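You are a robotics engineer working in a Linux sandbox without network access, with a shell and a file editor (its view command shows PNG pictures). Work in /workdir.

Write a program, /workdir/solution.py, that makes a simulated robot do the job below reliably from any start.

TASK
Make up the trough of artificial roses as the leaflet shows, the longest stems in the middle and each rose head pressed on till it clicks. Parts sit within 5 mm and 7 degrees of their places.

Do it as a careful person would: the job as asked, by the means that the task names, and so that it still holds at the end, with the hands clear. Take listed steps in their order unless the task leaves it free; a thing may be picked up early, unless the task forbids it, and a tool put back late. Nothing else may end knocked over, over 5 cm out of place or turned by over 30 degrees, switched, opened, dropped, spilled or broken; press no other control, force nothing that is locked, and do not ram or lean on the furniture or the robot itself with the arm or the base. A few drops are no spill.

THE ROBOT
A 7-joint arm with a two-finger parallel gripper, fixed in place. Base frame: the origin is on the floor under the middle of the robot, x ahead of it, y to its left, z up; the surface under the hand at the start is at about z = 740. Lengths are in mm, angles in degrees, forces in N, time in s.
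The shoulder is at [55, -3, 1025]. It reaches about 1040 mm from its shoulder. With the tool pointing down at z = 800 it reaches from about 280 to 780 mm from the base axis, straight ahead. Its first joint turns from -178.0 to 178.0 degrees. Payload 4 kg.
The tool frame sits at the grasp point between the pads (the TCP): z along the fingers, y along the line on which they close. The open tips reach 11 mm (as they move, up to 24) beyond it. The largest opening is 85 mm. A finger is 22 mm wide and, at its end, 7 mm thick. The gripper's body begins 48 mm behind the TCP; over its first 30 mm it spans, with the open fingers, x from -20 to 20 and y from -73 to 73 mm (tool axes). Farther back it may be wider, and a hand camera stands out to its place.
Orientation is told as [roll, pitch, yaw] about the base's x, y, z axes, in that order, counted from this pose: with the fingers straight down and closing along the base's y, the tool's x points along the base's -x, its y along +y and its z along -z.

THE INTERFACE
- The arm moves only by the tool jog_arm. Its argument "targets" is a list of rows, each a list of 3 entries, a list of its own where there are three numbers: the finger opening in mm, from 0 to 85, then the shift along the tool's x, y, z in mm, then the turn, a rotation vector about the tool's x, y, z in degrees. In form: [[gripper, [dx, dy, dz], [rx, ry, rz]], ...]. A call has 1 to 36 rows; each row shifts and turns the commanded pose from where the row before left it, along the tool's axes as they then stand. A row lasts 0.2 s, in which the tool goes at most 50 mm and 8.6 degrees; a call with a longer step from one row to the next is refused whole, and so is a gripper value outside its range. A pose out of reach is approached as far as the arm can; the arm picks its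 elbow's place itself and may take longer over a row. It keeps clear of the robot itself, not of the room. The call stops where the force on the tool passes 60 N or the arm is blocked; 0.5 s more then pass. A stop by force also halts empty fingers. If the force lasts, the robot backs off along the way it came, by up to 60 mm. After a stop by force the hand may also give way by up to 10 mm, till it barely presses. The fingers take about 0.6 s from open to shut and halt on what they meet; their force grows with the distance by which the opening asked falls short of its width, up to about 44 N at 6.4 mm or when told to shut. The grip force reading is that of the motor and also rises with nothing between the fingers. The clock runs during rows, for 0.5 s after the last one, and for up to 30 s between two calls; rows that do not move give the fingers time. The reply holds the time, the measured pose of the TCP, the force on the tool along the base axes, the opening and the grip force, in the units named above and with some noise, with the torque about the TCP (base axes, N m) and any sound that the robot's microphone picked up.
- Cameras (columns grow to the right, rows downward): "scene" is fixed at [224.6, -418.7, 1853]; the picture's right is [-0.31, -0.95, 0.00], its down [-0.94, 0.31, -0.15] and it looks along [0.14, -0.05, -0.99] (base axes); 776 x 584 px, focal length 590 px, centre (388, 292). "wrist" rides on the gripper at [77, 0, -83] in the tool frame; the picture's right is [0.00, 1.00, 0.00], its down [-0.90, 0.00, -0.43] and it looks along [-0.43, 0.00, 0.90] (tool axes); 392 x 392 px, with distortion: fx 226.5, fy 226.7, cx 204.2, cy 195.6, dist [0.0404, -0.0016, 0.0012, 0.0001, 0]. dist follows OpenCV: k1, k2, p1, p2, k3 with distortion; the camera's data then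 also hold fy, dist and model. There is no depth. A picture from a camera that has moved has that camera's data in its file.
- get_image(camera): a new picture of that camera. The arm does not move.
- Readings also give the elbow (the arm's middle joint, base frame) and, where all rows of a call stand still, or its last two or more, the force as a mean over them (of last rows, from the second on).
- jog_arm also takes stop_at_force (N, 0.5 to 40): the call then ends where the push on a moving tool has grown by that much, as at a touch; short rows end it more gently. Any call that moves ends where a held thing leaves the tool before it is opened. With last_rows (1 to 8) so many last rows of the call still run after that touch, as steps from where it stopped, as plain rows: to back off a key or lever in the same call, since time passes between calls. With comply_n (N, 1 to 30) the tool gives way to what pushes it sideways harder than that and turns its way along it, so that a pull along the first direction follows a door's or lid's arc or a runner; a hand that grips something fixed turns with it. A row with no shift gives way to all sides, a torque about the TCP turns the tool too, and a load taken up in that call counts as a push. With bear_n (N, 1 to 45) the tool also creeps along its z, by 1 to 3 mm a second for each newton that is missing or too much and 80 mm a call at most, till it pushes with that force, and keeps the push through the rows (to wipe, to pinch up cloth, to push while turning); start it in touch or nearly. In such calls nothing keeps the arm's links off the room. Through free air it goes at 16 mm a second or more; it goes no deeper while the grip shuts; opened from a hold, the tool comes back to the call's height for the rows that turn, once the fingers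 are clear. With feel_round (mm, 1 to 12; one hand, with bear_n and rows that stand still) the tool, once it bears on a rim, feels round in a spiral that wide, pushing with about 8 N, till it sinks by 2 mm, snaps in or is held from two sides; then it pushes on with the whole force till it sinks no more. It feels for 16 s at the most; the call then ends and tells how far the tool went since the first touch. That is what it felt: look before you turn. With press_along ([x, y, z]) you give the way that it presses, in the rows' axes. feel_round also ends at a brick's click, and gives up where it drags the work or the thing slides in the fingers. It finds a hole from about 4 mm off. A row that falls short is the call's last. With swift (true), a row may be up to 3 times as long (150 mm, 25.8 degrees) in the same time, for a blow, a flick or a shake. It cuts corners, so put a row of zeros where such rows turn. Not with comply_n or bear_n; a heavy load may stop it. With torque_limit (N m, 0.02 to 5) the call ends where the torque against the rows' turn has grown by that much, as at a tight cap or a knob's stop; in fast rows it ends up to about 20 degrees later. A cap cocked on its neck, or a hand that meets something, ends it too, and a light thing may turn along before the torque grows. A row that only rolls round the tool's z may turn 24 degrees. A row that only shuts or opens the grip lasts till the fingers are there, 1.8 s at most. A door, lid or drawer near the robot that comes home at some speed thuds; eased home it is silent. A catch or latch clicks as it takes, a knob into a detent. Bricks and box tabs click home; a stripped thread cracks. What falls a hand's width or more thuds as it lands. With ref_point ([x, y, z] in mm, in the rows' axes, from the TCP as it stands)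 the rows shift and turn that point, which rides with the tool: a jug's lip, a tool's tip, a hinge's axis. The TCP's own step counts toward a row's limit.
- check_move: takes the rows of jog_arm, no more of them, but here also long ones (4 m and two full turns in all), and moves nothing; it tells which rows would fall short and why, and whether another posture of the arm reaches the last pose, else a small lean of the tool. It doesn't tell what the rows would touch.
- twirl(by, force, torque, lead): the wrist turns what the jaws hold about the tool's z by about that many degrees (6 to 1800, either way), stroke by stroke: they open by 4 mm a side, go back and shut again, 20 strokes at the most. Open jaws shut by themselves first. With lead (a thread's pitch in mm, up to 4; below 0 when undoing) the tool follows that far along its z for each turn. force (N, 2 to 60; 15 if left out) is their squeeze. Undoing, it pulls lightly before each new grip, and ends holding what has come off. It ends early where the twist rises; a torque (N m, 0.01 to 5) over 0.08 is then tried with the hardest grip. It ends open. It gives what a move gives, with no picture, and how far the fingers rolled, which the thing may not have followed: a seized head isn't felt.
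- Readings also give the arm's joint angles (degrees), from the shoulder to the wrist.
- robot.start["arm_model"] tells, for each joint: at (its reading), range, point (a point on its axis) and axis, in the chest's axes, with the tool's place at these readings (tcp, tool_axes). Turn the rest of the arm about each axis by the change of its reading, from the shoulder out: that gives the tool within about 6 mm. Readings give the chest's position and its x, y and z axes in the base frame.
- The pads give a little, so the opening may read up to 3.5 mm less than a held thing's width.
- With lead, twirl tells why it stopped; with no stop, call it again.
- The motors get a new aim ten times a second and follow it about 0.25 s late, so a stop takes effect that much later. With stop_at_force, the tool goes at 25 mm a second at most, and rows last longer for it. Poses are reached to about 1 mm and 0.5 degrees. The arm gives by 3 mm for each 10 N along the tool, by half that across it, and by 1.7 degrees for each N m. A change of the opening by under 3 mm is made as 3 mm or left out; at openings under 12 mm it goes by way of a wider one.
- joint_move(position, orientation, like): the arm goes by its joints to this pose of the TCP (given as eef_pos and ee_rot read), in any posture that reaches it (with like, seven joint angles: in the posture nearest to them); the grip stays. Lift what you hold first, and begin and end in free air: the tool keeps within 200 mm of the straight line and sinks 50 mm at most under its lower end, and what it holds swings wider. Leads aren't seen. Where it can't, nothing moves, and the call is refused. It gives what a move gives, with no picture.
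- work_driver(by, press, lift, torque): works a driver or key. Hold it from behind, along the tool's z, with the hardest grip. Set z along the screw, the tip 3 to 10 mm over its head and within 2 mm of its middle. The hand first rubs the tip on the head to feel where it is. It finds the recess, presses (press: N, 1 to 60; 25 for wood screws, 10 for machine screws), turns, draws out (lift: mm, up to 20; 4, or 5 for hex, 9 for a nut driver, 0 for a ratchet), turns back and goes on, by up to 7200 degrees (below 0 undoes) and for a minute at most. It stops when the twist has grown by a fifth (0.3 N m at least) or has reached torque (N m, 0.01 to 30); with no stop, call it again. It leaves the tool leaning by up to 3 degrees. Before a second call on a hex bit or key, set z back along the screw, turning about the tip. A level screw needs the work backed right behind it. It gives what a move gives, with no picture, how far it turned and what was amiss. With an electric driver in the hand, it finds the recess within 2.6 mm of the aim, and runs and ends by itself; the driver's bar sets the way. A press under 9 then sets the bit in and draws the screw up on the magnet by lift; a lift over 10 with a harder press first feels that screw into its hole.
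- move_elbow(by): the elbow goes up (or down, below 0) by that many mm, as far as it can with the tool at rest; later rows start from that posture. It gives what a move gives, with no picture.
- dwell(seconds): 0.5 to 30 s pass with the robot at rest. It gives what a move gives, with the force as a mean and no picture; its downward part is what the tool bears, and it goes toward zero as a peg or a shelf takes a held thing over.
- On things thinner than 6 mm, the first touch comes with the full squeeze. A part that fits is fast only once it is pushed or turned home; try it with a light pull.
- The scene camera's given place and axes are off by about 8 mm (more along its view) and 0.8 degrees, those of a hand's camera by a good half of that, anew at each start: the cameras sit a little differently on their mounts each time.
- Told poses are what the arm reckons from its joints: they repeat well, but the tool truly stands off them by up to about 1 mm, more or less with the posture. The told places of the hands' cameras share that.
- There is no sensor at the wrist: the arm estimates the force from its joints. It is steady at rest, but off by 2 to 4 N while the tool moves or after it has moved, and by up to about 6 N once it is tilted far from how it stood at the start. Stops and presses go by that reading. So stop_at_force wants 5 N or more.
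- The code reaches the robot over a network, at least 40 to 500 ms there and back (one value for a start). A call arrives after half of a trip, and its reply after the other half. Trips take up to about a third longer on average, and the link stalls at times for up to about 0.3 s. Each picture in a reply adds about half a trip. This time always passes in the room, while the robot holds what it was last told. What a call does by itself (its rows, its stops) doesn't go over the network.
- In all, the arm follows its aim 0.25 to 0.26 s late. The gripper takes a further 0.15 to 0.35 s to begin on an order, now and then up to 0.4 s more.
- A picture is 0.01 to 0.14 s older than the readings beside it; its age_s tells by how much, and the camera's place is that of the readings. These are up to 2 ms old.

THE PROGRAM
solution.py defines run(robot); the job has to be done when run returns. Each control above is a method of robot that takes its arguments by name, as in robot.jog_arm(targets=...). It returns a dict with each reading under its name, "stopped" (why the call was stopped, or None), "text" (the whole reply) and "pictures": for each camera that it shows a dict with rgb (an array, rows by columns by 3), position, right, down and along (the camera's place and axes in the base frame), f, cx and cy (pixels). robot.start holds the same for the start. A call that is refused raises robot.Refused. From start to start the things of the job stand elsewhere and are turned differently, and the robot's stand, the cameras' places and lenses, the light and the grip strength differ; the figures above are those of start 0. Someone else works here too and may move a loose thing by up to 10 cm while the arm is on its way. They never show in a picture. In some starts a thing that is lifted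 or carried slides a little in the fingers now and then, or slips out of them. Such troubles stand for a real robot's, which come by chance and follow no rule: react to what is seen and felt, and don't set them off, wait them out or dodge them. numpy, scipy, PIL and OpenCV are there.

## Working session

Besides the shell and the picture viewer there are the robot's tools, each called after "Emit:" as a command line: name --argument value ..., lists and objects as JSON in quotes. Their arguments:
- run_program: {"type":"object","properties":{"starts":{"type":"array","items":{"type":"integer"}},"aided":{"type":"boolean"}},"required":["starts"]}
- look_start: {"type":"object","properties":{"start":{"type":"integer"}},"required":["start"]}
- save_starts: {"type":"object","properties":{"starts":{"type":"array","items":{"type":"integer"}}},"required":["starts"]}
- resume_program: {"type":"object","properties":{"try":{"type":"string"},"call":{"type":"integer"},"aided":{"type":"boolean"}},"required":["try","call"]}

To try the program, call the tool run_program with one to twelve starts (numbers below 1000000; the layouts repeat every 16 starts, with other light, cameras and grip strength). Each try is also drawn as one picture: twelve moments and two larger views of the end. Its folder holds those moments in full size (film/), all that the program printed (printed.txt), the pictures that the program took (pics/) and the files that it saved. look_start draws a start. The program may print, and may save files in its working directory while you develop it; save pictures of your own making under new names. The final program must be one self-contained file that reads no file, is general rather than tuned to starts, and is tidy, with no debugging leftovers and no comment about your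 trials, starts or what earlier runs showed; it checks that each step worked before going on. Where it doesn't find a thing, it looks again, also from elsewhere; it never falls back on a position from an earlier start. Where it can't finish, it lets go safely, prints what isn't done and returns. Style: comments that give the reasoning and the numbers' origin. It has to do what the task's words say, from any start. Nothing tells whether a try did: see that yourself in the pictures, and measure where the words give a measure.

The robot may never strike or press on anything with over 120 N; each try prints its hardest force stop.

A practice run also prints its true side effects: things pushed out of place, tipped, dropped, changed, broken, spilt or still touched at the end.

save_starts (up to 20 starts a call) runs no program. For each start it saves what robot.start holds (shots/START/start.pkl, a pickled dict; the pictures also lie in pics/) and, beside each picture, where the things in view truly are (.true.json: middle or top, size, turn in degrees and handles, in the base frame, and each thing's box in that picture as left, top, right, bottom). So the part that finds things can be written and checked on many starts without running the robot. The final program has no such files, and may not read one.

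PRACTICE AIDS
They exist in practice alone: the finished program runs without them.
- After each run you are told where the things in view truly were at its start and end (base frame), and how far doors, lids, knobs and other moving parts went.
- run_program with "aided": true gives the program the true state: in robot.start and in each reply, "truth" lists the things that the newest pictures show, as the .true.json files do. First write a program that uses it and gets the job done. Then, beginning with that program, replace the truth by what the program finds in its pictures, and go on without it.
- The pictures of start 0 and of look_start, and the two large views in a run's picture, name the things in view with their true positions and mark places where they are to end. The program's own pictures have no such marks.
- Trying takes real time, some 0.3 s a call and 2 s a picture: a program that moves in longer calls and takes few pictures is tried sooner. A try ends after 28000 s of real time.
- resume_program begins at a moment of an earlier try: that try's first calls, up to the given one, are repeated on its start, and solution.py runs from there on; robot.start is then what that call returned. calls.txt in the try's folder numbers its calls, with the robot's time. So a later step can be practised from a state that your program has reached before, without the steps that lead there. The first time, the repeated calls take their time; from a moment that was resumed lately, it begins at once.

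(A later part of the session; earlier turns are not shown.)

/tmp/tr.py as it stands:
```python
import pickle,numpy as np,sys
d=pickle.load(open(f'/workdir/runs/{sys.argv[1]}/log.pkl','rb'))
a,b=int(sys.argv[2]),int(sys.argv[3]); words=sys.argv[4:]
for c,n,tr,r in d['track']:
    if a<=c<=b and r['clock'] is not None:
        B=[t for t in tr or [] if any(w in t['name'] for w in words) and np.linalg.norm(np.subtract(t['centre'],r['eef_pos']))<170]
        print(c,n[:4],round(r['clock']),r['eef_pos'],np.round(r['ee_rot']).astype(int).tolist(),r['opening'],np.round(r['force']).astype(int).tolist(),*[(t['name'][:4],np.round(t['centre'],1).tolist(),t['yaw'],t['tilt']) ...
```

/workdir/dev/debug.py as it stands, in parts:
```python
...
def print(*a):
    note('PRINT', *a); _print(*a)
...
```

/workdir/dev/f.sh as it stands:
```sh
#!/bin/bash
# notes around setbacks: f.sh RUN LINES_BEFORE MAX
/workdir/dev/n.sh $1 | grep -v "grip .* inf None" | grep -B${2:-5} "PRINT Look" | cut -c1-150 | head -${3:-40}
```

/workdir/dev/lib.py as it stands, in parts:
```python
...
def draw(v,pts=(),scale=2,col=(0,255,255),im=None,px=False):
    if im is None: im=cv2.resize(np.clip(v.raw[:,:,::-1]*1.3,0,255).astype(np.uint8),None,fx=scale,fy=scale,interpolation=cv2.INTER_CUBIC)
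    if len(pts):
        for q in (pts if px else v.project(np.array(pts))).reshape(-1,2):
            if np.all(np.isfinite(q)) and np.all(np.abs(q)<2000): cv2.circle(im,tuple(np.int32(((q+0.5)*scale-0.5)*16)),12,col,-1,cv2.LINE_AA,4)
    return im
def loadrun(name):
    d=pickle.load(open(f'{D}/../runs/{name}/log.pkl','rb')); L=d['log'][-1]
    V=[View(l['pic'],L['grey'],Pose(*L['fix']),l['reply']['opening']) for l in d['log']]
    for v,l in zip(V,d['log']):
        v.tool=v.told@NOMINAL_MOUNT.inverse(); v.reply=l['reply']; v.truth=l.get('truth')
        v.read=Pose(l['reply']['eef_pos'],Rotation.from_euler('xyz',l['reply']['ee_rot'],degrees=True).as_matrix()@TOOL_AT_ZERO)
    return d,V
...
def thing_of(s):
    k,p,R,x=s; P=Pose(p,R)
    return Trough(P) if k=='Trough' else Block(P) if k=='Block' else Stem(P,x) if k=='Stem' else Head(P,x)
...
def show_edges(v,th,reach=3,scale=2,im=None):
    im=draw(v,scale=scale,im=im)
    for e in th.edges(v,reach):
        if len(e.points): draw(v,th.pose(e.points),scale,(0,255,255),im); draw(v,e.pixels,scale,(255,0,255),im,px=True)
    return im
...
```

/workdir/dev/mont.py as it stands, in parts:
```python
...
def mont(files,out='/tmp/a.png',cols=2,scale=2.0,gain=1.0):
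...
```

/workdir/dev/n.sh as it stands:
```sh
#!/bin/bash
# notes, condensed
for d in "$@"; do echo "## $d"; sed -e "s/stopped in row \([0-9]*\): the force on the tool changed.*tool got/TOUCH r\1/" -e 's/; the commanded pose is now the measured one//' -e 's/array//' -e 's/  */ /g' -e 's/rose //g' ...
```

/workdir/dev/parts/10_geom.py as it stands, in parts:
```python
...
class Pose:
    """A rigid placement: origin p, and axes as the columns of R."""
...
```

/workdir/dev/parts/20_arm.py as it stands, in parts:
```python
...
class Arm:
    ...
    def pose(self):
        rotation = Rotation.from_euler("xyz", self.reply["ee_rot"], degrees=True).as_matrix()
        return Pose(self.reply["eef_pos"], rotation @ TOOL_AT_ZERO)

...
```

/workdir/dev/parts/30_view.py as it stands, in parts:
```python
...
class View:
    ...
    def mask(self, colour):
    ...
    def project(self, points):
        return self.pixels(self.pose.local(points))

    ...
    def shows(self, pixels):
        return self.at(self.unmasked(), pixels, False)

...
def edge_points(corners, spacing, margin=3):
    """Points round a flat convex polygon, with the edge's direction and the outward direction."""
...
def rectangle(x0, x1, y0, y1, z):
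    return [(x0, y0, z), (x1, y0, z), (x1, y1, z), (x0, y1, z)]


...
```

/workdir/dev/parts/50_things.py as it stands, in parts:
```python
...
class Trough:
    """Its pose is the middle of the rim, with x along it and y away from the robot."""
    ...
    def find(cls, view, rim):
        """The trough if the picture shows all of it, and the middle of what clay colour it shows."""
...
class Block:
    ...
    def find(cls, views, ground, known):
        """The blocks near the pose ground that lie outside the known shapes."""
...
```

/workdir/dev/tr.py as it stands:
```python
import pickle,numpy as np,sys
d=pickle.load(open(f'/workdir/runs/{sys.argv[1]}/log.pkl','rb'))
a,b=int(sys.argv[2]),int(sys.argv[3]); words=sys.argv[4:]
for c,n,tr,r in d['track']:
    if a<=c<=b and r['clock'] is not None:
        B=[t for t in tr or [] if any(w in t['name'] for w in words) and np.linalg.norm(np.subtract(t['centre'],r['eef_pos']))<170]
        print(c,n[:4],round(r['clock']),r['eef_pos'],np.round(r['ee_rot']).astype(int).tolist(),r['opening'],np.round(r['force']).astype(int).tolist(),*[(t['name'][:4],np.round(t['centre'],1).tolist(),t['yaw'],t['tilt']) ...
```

```bash
cd /workdir && cat > /tmp/v.py <<'E'
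import sys; sys.path.insert(0,'/workdir/dev')
from lib import *
d,V=loadrun('019_start3')
ims=[]
for k,f in enumerate(d['fits']):
    if 'in_hand' in f and k in (59,60,63,30,31,36,37,42):
        pass
G=[(k,f) for k,f in enumerate(d['fits']) if 'in_hand' in f]
print([(k,f['held'][0][0],f['views']) for k,f in G])
for k,f in G:
    if k in (59,60,63):
        th=thing_of(f['held'][0]); v=V[f['views'][0]]; th.on_peg=False; th.pose=v.tool@Pose(*f['in_hand'])
        ims.append(show_edges(v,th,3,2))
S=[(k,f) for k,f in G if f['held'][0][0]=='Stem']
for k,f in [S[0],S[4],S[-1]]:
    th=thing_of(f['held'][0]); v=V[f['views'][0]]; th.pose=v.tool@Pose(*f['in_hand'])
    ims.append(show_edges(v,th,3,2))
mont(ims,cols=3,scale=0.65)
E
python3 /tmp/v.py; cat dev/mont.py
```

```text
[(3, 'Block', [21]), (4, 'Block', [22]), (6, 'Block', [24]), (12, 'Block', [33]), (13, 'Block', [34]), (15, 'Block', [36]), (21, 'Stem', [45]), (22, 'Stem', [46]), (29, 'Stem', [57]), (30, 'Stem', [58]), (35, 'Stem', [65]), (36, 'Stem', [66]), (41, 'Stem', [73]), (42, 'Stem', [74]), (47, 'Stem', [81]), (48, 'Stem', [82]), (53, 'Stem', [89]), (54, 'Stem', [90]), (59, 'Head', [97]), (60, 'Head', [98]), (63, 'Head', [100]), (64, 'Head', [101]), (67, 'Head', [103]), (68, 'Head', [104])]
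import sys,cv2,numpy as np
def mont(files,out='/tmp/a.png',cols=2,scale=2.0,gain=1.0):
    ims=[]
    for f in files:
        im=cv2.imread(f) if isinstance(f,str) else f
        im=cv2.resize(im,None,fx=scale,fy=scale,interpolation=cv2.INTER_CUBIC if scale>=1 else cv2.INTER_AREA)
        im=np.clip(im*gain,0,255).astype(np.uint8)
        if isinstance(f,str): cv2.putText(im,f.split('/')[-1],(4,14),0,0.5,(0,255,255),1)
        ims.append(im)
    h=max(i.shape[0] for i in ims);w=max(i.shape[1] for i in ims)
    rows=(len(ims)+cols-1)//cols
    M=np.zeros((rows*h,cols*w,3),np.uint8)
    for k,i in enumerate(ims): M[k//cols*h:k//cols*h+i.shape[0],k%cols*w:k%cols*w+i.shape[1]]=i
    cv2.imwrite(out,M)
if __name__=='__main__':
    mont(sys.argv[4:],cols=int(sys.argv[1]),scale=float(sys.argv[2]),gain=float(sys.argv[3]))
```

View /tmp/a.png

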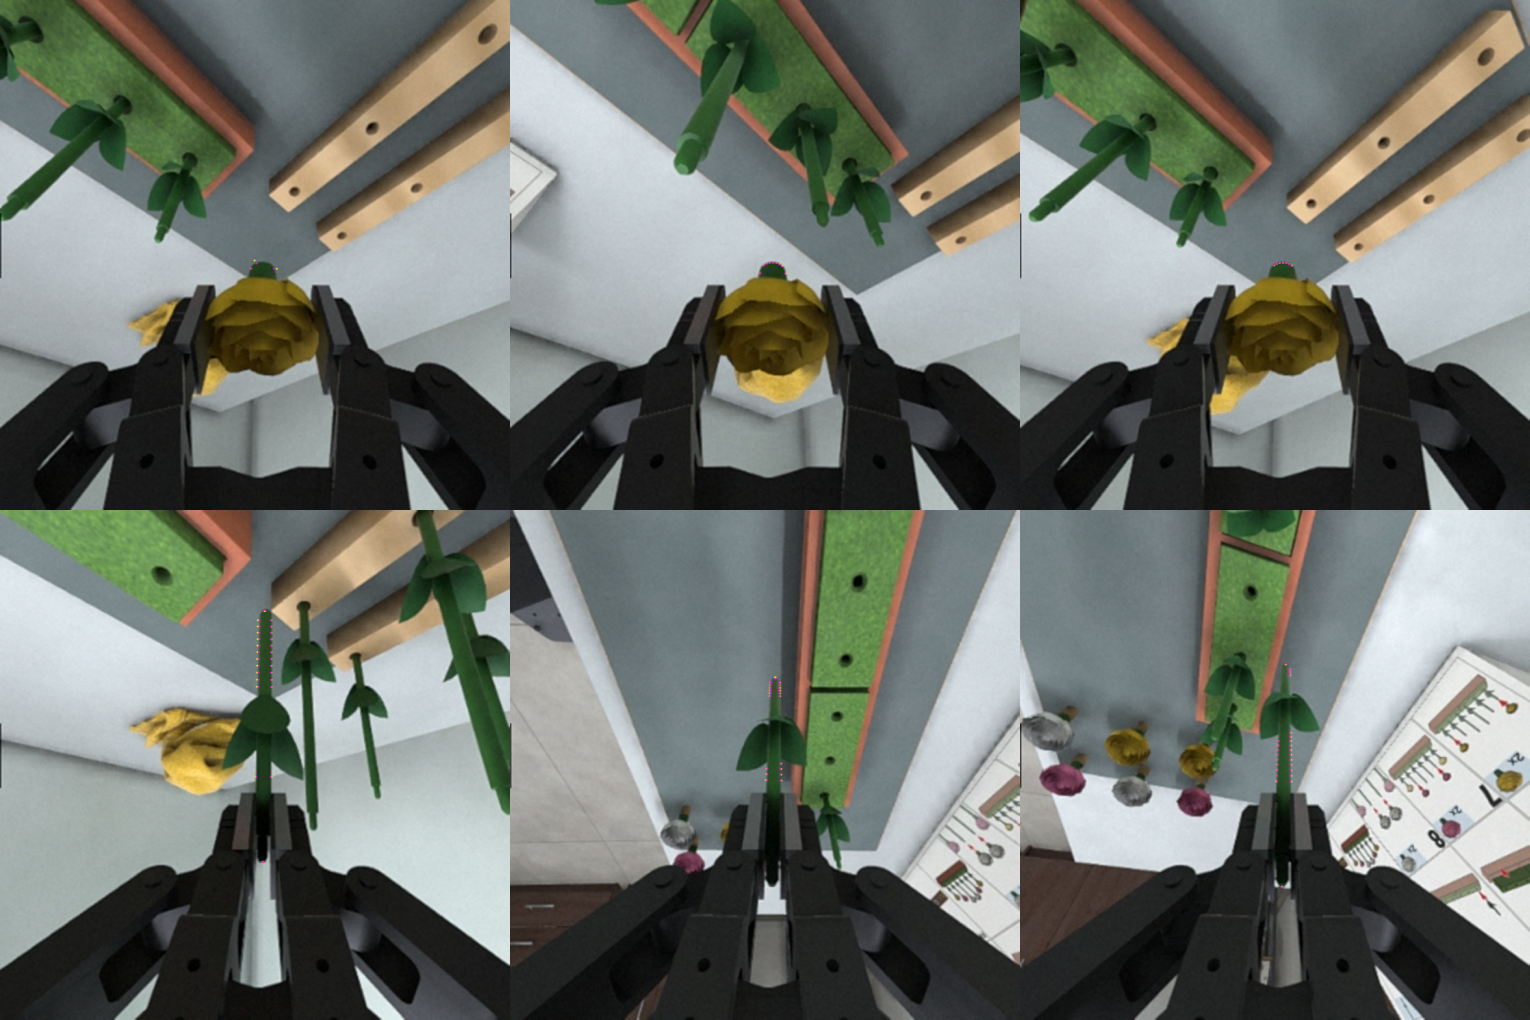

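```bash
cd /workdir && cat > /tmp/v.py <<'E'
import sys; sys.path.insert(0,'/workdir/dev')
from lib import *
d,V=loadrun('019_start3')
print([ (t['name'],t['centre'],t['tilt'],t['yaw']) for t in V[112].truth if 'yellow' in t['name'] or 'trough' in t['name']])
ims=[]
for n in (110,111,112):
    v=V[n]; t,g=Trough.find(v,795); im=draw(v)
    m=cv2.resize(np.uint8(v.mask('clay')),None,fx=2,fy=2)>0; im[m]=(255,0,255)
    if t: print(n,t.pose.p); draw(v,t.pose(edge_points(rectangle(-162,162,-35,35,0),6)[0]),im=im)
    ims.append(im)
T=[t for t in V[112].truth if 'yellow' in t['name'] and t['centre'][2]<775][0]
for n in range(106,125):
    v=V[n]; q=v.project(np.array(T['centre'],float))
    if v.shows(q) and len(ims)<6 and n in (106,112,115,116,118):
        c=np.int32(q); im=np.pad(v.raw[:,:,::-1],((50,50),(50,50),(0,0)))[c[1]:c[1]+100,c[0]:c[0]+100]
        ims.append(cv2.resize(np.clip(im*1.3,0,255).astype(np.uint8),(784,784),interpolation=cv2.INTER_CUBIC))
mont(ims,cols=3,scale=0.6)
E
python3 /tmp/v.py
```

```text
[('yellow rose head', [226.0, -562.0, 766.0], 57, -116.0), ('yellow rose head', [311.0, -622.0, 787.0], 0, -135.0), ('flower trough', [485.0, -486.0, 772.0], 0, -135.0)]
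111 [ 462.5553894  -470.28543091  795.        ]
```

View /tmp/a.png

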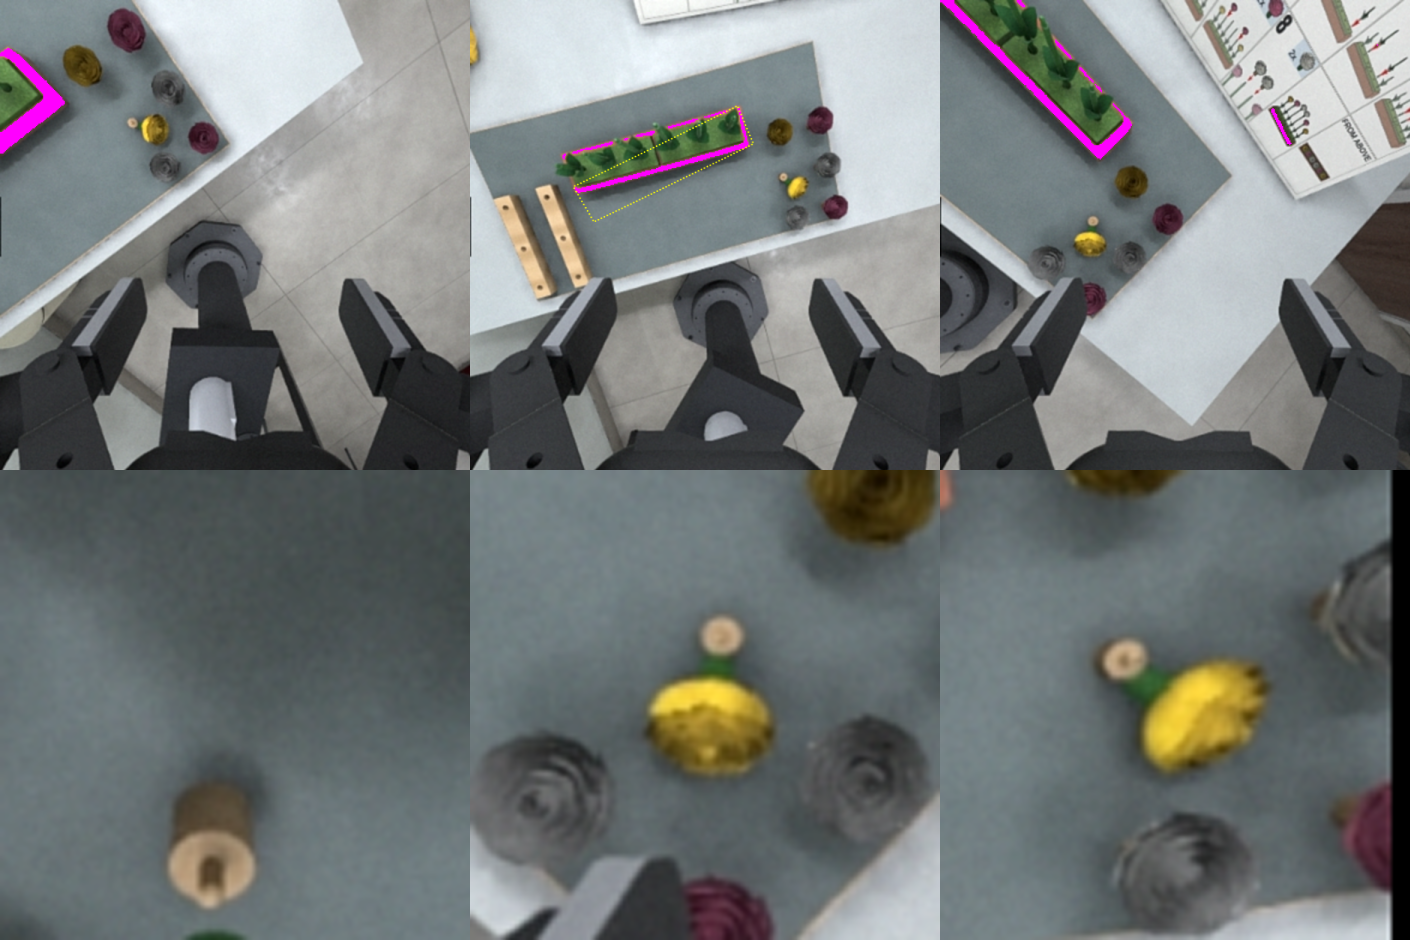

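```bash
cd /workdir && dev/n.sh 019_start12 | grep -v "grip .* inf None" | grep -B12 -m1 -A3 "^\[32[6-9]" | cut -c1-170; python3 dev/tr.py 019_start12 318 328 long | cut -c1-200; dev/f.sh 019_start13 9 24
```

```text
319 jog_ 647 [626.1, -352.6, 897.7] [-38, 22, 163] 33.9 [-2, 1, 1]
320 jog_ 652 [600.1, -282.5, 835.7] [0, -6, 15] 33.9 [0, -3, 2] ('long', [665.0, -261.0, 758.0], -91.0, 101) ('long', [549.0, -236.0, 783.0], 103.0, 90)
321 move 654 [600.1, -282.2, 835.4] [0, -6, 15] 33.9 [-1, -2, 1] ('long', [665.0, -261.0, 758.0], -91.0, 101) ('long', [549.0, -236.0, 783.0], 103.0, 90)
323 jog_ 656 [598.7, -282.1, 836.3] [0, -6, 15] 33.9 [-2, -2, 1] ('long', [665.0, -261.0, 758.0], -91.0, 101) ('long', [549.0, -236.0, 783.0], 103.0, 90)
324 jog_ 659 [599.0, -281.3, 785.3] [0, -6, 15] 33.9 [-1, -1, 5] ('long', [665.0, -261.0, 758.0], -91.0, 101) ('long', [549.0, -236.0, 783.0], 103.0, 90)
325 jog_ 660 [599.0, -281.3, 785.7] [0, -6, 15] 6.7 [-1, -1, 5] ('long', [665.0, -261.0, 758.0], -91.0, 101) ('long', [549.0, -236.0, 783.0], 103.0, 90)
326 jog_ 662 [598.4, -282.2, 825.7] [0, -6, 15] 6.7 [-2, 0, 0] ('long', [664.0, -261.0, 798.0], -91.0, 101) ('long', [549.0, -236.0, 783.0], 103.0, 90)
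327 jog_ 665 [420.7, -284.7, 884.3] [16, -11, 20] 6.7 [-2, -2, 2] ('long', [482.0, -248.0, 865.0], -81.0, 96)
328 jog_ 667 [201.7, -361.9, 824.3] [22, -6, 38] 6.7 [-2, -2, 1] ('long', [246.0, -307.0, 799.0], -85.0, 101)
[323|p84] lower left -0.7 force [ 1.4 -0.5 -1. ]
[326|p84] grip long stem 88.0 (([ 18., 0., 108.]), 70) (34,) 0.2s
[326|p84] grip long stem 2.0 (([11., 0., 20.]), 108) (34,) 0.6s
[334|p86] measure 51 [85, 86] long stem err[ 0.1 -1.1 -3.2] t96.4/96 q0.98 moved 12.9
[334|p86] grip long stem 102.0 (([ 18., -0., 108.]), 70) (34,) 0.1s
[341|p87] measure 52 [85, 86, 87, 87, 87] long stem err[ 0.1 -0.5 -3.1] t96.3/96 q0.98 moved 0.6
[349|p88] gauge 53 long stem err[ 6.1 -1.5 -2.2] t0.2/0 q0.93 tip moved [1.3 0. 2.8] [-0. -0.1 0. ]
[352|p89] gauge 54 long stem err[10.3 -3.1 -4.3] t0.3/0 q1.00 tip moved [ 0.7 -0.1 4.9] [0. 0.3 0.1]
[352|p89] measure FAILED 55 [88, 89] trough err[-0.1 -1.2 0.5] t0.0/0
[352|p89] PRINT Looking again, as the trough is not where it was.
--
[485|p124] lower left -0.4 force [0.2 0.3 0.6]
[488|p124] grip long stem 88.0 (([ 18., 0., 108.]), 70) (34,) 0.1s
[488|p124] grip long stem 2.0 (([11., 0., 20.]), 108) (34,) 0.4s
[496|p126] measure 64 [125, 126] long stem err[ 0.1 -0.9 -3.4] t96.4/96 q0.98 moved 13.2
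[496|p126] grip long stem 104.0 (([ 18., 0., 108.]), 70) (34,) 0.0s
[502|p127] measure 65 [125, 126, 127, 127, 127] long stem err[ 0.3 -0.7 -3.3] t96.3/96 q0.99 moved 0.3
[508|p128] gauge 66 long stem err[ 6.5 -1.6 -1.9] t0.6/1 q0.93 tip moved [0.8 0. 3.3] [ 0. -0.4 0. ]
[510|p129] gauge 67 long stem err[11.2 -2.9 -4. ] t0.5/0 q1.00 tip moved [ 0.7 -0.1 5.1] [0. 0.4 0.1]
[510|p129] measure FAILED 68 [128, 129] trough err[ 0.6 -1.3 -0.5] t0.0/0
[510|p129] PRINT Looking again, as the trough is not where it was.
--
[640|p164] lower left -0.6 force [-1.5 0.2 0.6]
[643|p164] grip long stem 87.0 (([ -9., -16., 108.]), 70) (34,) 0.1s
```

```bash
cd /workdir && dev/n.sh 019_start12 | grep -v "grip .* inf None" | awk -F'[[|]' '$2>=290 && $2<=345' | cut -c1-170 | head -20; python3 dev/tr.py 019_start12 328 332 long | cut -c1-200; echo; dev/n.sh 019_start13 | awk -F'[[|]' '$2>=295 && $2<=326' | cut -c1-150;  python3 dev/tr.py 019_start13 314 326 long | cut -c1-200; for s in 4 5 14; do dev/f.sh 019_start$s 3 5; done
```

```text
[296|p75] gauge 41 medium stem err[-0.2 4.1 1.2] t0.3/0 q0.76 tip moved [-1. -0.8 0.1] [ 0.2 0.2 -0.2]
[298|p76] gauge 42 medium stem err[-0.5 3.5 1.7] t0.5/0 q0.88 tip moved [-0.1 -0.2 -0. ] [ 0.1 0.5 -0.1]
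[298|p76] measure 43 [75, 76] trough err[-0.7 -0.7 -0.3] t0.0/0 q0.89 moved 0.5
[302|p77] lower left 1.4 force [-0.6 -0.3 4.4]
[310|p79] measure 44 [78, 79] medium stem err[-1. 3.7 0.3] t1.2/0 q0.92 moved 1.2
[310|p79] ===== plant_stem 2 clock 621.1
[310|p79] grip long stem 2.0 (([ -1., -11., 20.]), 108) (34,) 0.9s
[318|p81] measure 45 [80, 81] long stem err[ 1.2 -3.6 3.1] t101.4/101 q1.00 moved 0.4
[318|p81] grip long stem 2.0 (([ -1., -11., 20.]), 108) (34,) 0.6s
[322|p82] measure 46 [80, 81, 82, 82, 82] long stem err[ 0.5 -3.4 3.1] t101.4/101 q0.93 moved 0.9
[332|p83] lower left -0.5 force [-2.5 -1.3 3.2]
[335|p83] grip long stem 58.0 (([ -7., -13., 106.]), 70) (34,) 0.0s
[343|p85] measure 47 [84, 85] long stem err[ 2.4 -2.4 3.6] t96.2/96 q0.98 moved 18.3
[343|p85] grip long stem 73.0 (([ -9., -16., 108.]), 70) (34,) 0.0s
328 jog_ 667 [201.7, -361.9, 824.3] [22, -6, 38] 6.7 [-2, -2, 1] ('long', [246.0, -307.0, 799.0], -85.0, 101)
329 move 668 [202.6, -361.4, 824.3] [22, -6, 38] 6.7 [-1, -2, 1] ('long', [246.0, -307.0, 800.0], -85.0, 101)
331 jog_ 670 [202.7, -361.9, 816.6] [22, -6, 38] 6.7 [-2, -2, 1] ('long', [247.0, -307.0, 792.0], -85.0, 101)
332 jog_ 673 [202.7, -361.9, 791.4] [22, -6, 38] 6.7 [-2, -1, 3] ('long', [247.0, -307.0, 767.0], -84.0, 101)

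[301|p80] lower left -0.5 force [ 1.2 -0.8 1.5]
[304|p80] grip long stem 88.0 (([ 18., 0., 108.]), 70) (34,) 0.2s
[304|p80] grip long stem 2.0 (([11., 0., 20.]), 108) (34,) 0.6s
[311|p82] measure 49 [81, 82] long stem err[ 0.2 -1. -3.3] t96.4/96 q0.98 moved 13.3
[311|p82] grip long stem 15.0 (([11., 0., 20.]), 108) (34,) 0.5s
[315|p83] measure 50 [81, 82, 83, 83, 83] long stem err[ 0.8 -0.5 -3.3] t96.5/96 q0.98 moved 0.9
[323|p84] lower left -0.7 force [ 1.4 -0.5 -1. ]
[326|p84] grip long stem 88.0 (([ 18., 0., 108.]), 70) (34,) 0.2s
[326|p84] grip long stem 2.0 (([11., 0., 20.]), 108) (34,) 0.6s
314 jog_ 543 [373.0, -263.3, 831.9] [0, -12, -166] 34.0 [0, 1, 0] ('long', [305.0, -279.0, 766.0], -76.0, 96) ('long', [470.0, -365.0, 865.0], 162.0, 2)
316 jog_ 544 [373.6, -261.5, 831.3] [0, -11, -166] 34.0 [0, 1, 0] ('long', [305.0, -279.0, 766.0], -76.0, 96) ('long', [470.0, -365.0, 865.0], 162.0, 2)
317 jog_ 547 [373.4, -262.0, 781.4] [0, -11, -166] 34.0 [0, 1, -1] ('long', [305.0, -279.0, 766.0], -76.0, 96) ('long', [470.0, -365.0, 865.0], 162.0, 2)
318 jog_ 548 [373.4, -262.0, 781.6] [0, -11, -166] 6.7 [0, 1, -1] ('long', [305.0, -279.0, 766.0], -76.0, 96) ('long', [470.0, -365.0, 865.0], 162.0, 2)
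319 jog_ 550 [373.3, -262.0, 821.4] [0, -11, -166] 6.7 [0, -1, -1] ('long', [305.0, -279.0, 805.0], -76.0, 96) ('long', [470.0, -365.0, 865.0], 162.0, 2)
320 jog_ 550 [370.0, -262.0, 825.9] [0, -7, -165] 6.7 [-1, -1, -1] ('long', [303.0, -279.0, 805.0], -76.0, 101) ('long', [470.0, -365.0, 865.0], 162.0, 2)
322 jog_ 552 [370.0, -262.1, 817.2] [0, -7, -165] 6.7 [0, -1, -1] ('long', [303.0, -280.0, 796.0], -75.0, 101) ('long', [470.0, -365.0, 865.0], 162.0, 2)
323 jog_ 554 [370.1, -262.3, 792.2] [0, -7, -165] 6.7 [1, 0, -1] ('long', [303.0, -280.0, 771.0], -75.0, 100) ('long', [470.0, -365.0, 865.0], 162.0, 2)
324 jog_ 556 [370.1, -262.3, 792.2] [0, -7, -165] 16.6 [1, -1, -2] ('long', [304.0, -279.0, 766.0], -75.0, 96) ('long', [470.0, -365.0, 865.0], 162.0, 2)
325 jog_ 556 [370.2, -262.4, 792.3] [0, -7, -165] 16.6 [1, -1, -2] ('long', [304.0, -279.0, 766.0], -75.0, 96) ('long', [470.0, -365.0, 865.0], 162.0, 2)
326 jog_ 558 [376.3, -260.5, 837.1] [0, -7, -165] 16.6 [-1, -1, -1] ('long', [304.0, -279.0, 766.0], -75.0, 96) ('long', [470.0, -365.0, 865.0], 162.0, 2)
[51|p18] measure 1 [17, 18] moss block err[-0.2 -0.3 -0.4] t1.5/0 q0.75 moved 4.1
[51|p18] grip moss block 0.0 (([ 0., 0., 29.]), 0) (72,) 0.0s
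[54|p19] measure FAILED 2 [17, 18, 19, 19, 19] moss block err[-32.2 -45.3 -0.4] t1.5/0
[54|p19] PRINT Looking again, as the moss block is not where it was.
--
[203|p58] gauge 32 medium stem err[13. -4.1 -8.8] t2.7/3 q0.94 tip moved [-6. 0.1 6.6] [-0. -2.8 0. ]
[206|p59] gauge 33 medium stem err[15.5 -5.7 -9.1] t1.4/6 q1.00 tip moved [-3.3 0. 3.3] [-0. -1.4 0. ]
[206|p59] measure FAILED 34 [58, 59] trough err[ 0.8 0.4 -0.6] t0.0/0
[206|p59] PRINT Looking again, as the trough is not where it was.
[216|p60] lower left -0.3 force [0.2 1.3 1.1]
[293|p80] gauge 49 long stem err[-1.5 -2.8 -0.8] t0.3/0 q1.08 tip moved [ 0.3 -0.1 3.7] [ 0. -0.1 0. ]
[295|p81] gauge 50 long stem err[ 1.5 -3.6 -3.2] t0.2/0 q1.03 tip moved [0.3 0.1 3.2] [-0. -0.3 0. ]
[295|p81] measure FAILED 51 [80, 81] trough err[-0.7 0.2 0.3] t0.0/0
[295|p81] PRINT Looking again, as the trough is not where it was.
--
```

```bash
cd /workdir && cat > /tmp/v.py <<'E'
import sys; sys.path.insert(0,'/workdir/dev')
from lib import *
ims=[]
for run,ks in (('019_start13',(53,54)),('019_start14',(49,)),('019_start5',(32,33)),('019_start12',(50,))):
    d,V=loadrun(run)
    for k in ks:
        f=d['fits'][k]
        if 'in_hand' not in f: print(run,k,'no'); continue
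        th=thing_of(f['held'][0]); v=V[f['views'][0]]; th.pose=v.tool@Pose(*f['in_hand'])
        ims.append(show_edges(v,th,5,2))
mont(ims,cols=3,scale=0.65)
E
python3 /tmp/v.py
```

```text
(no output)
```

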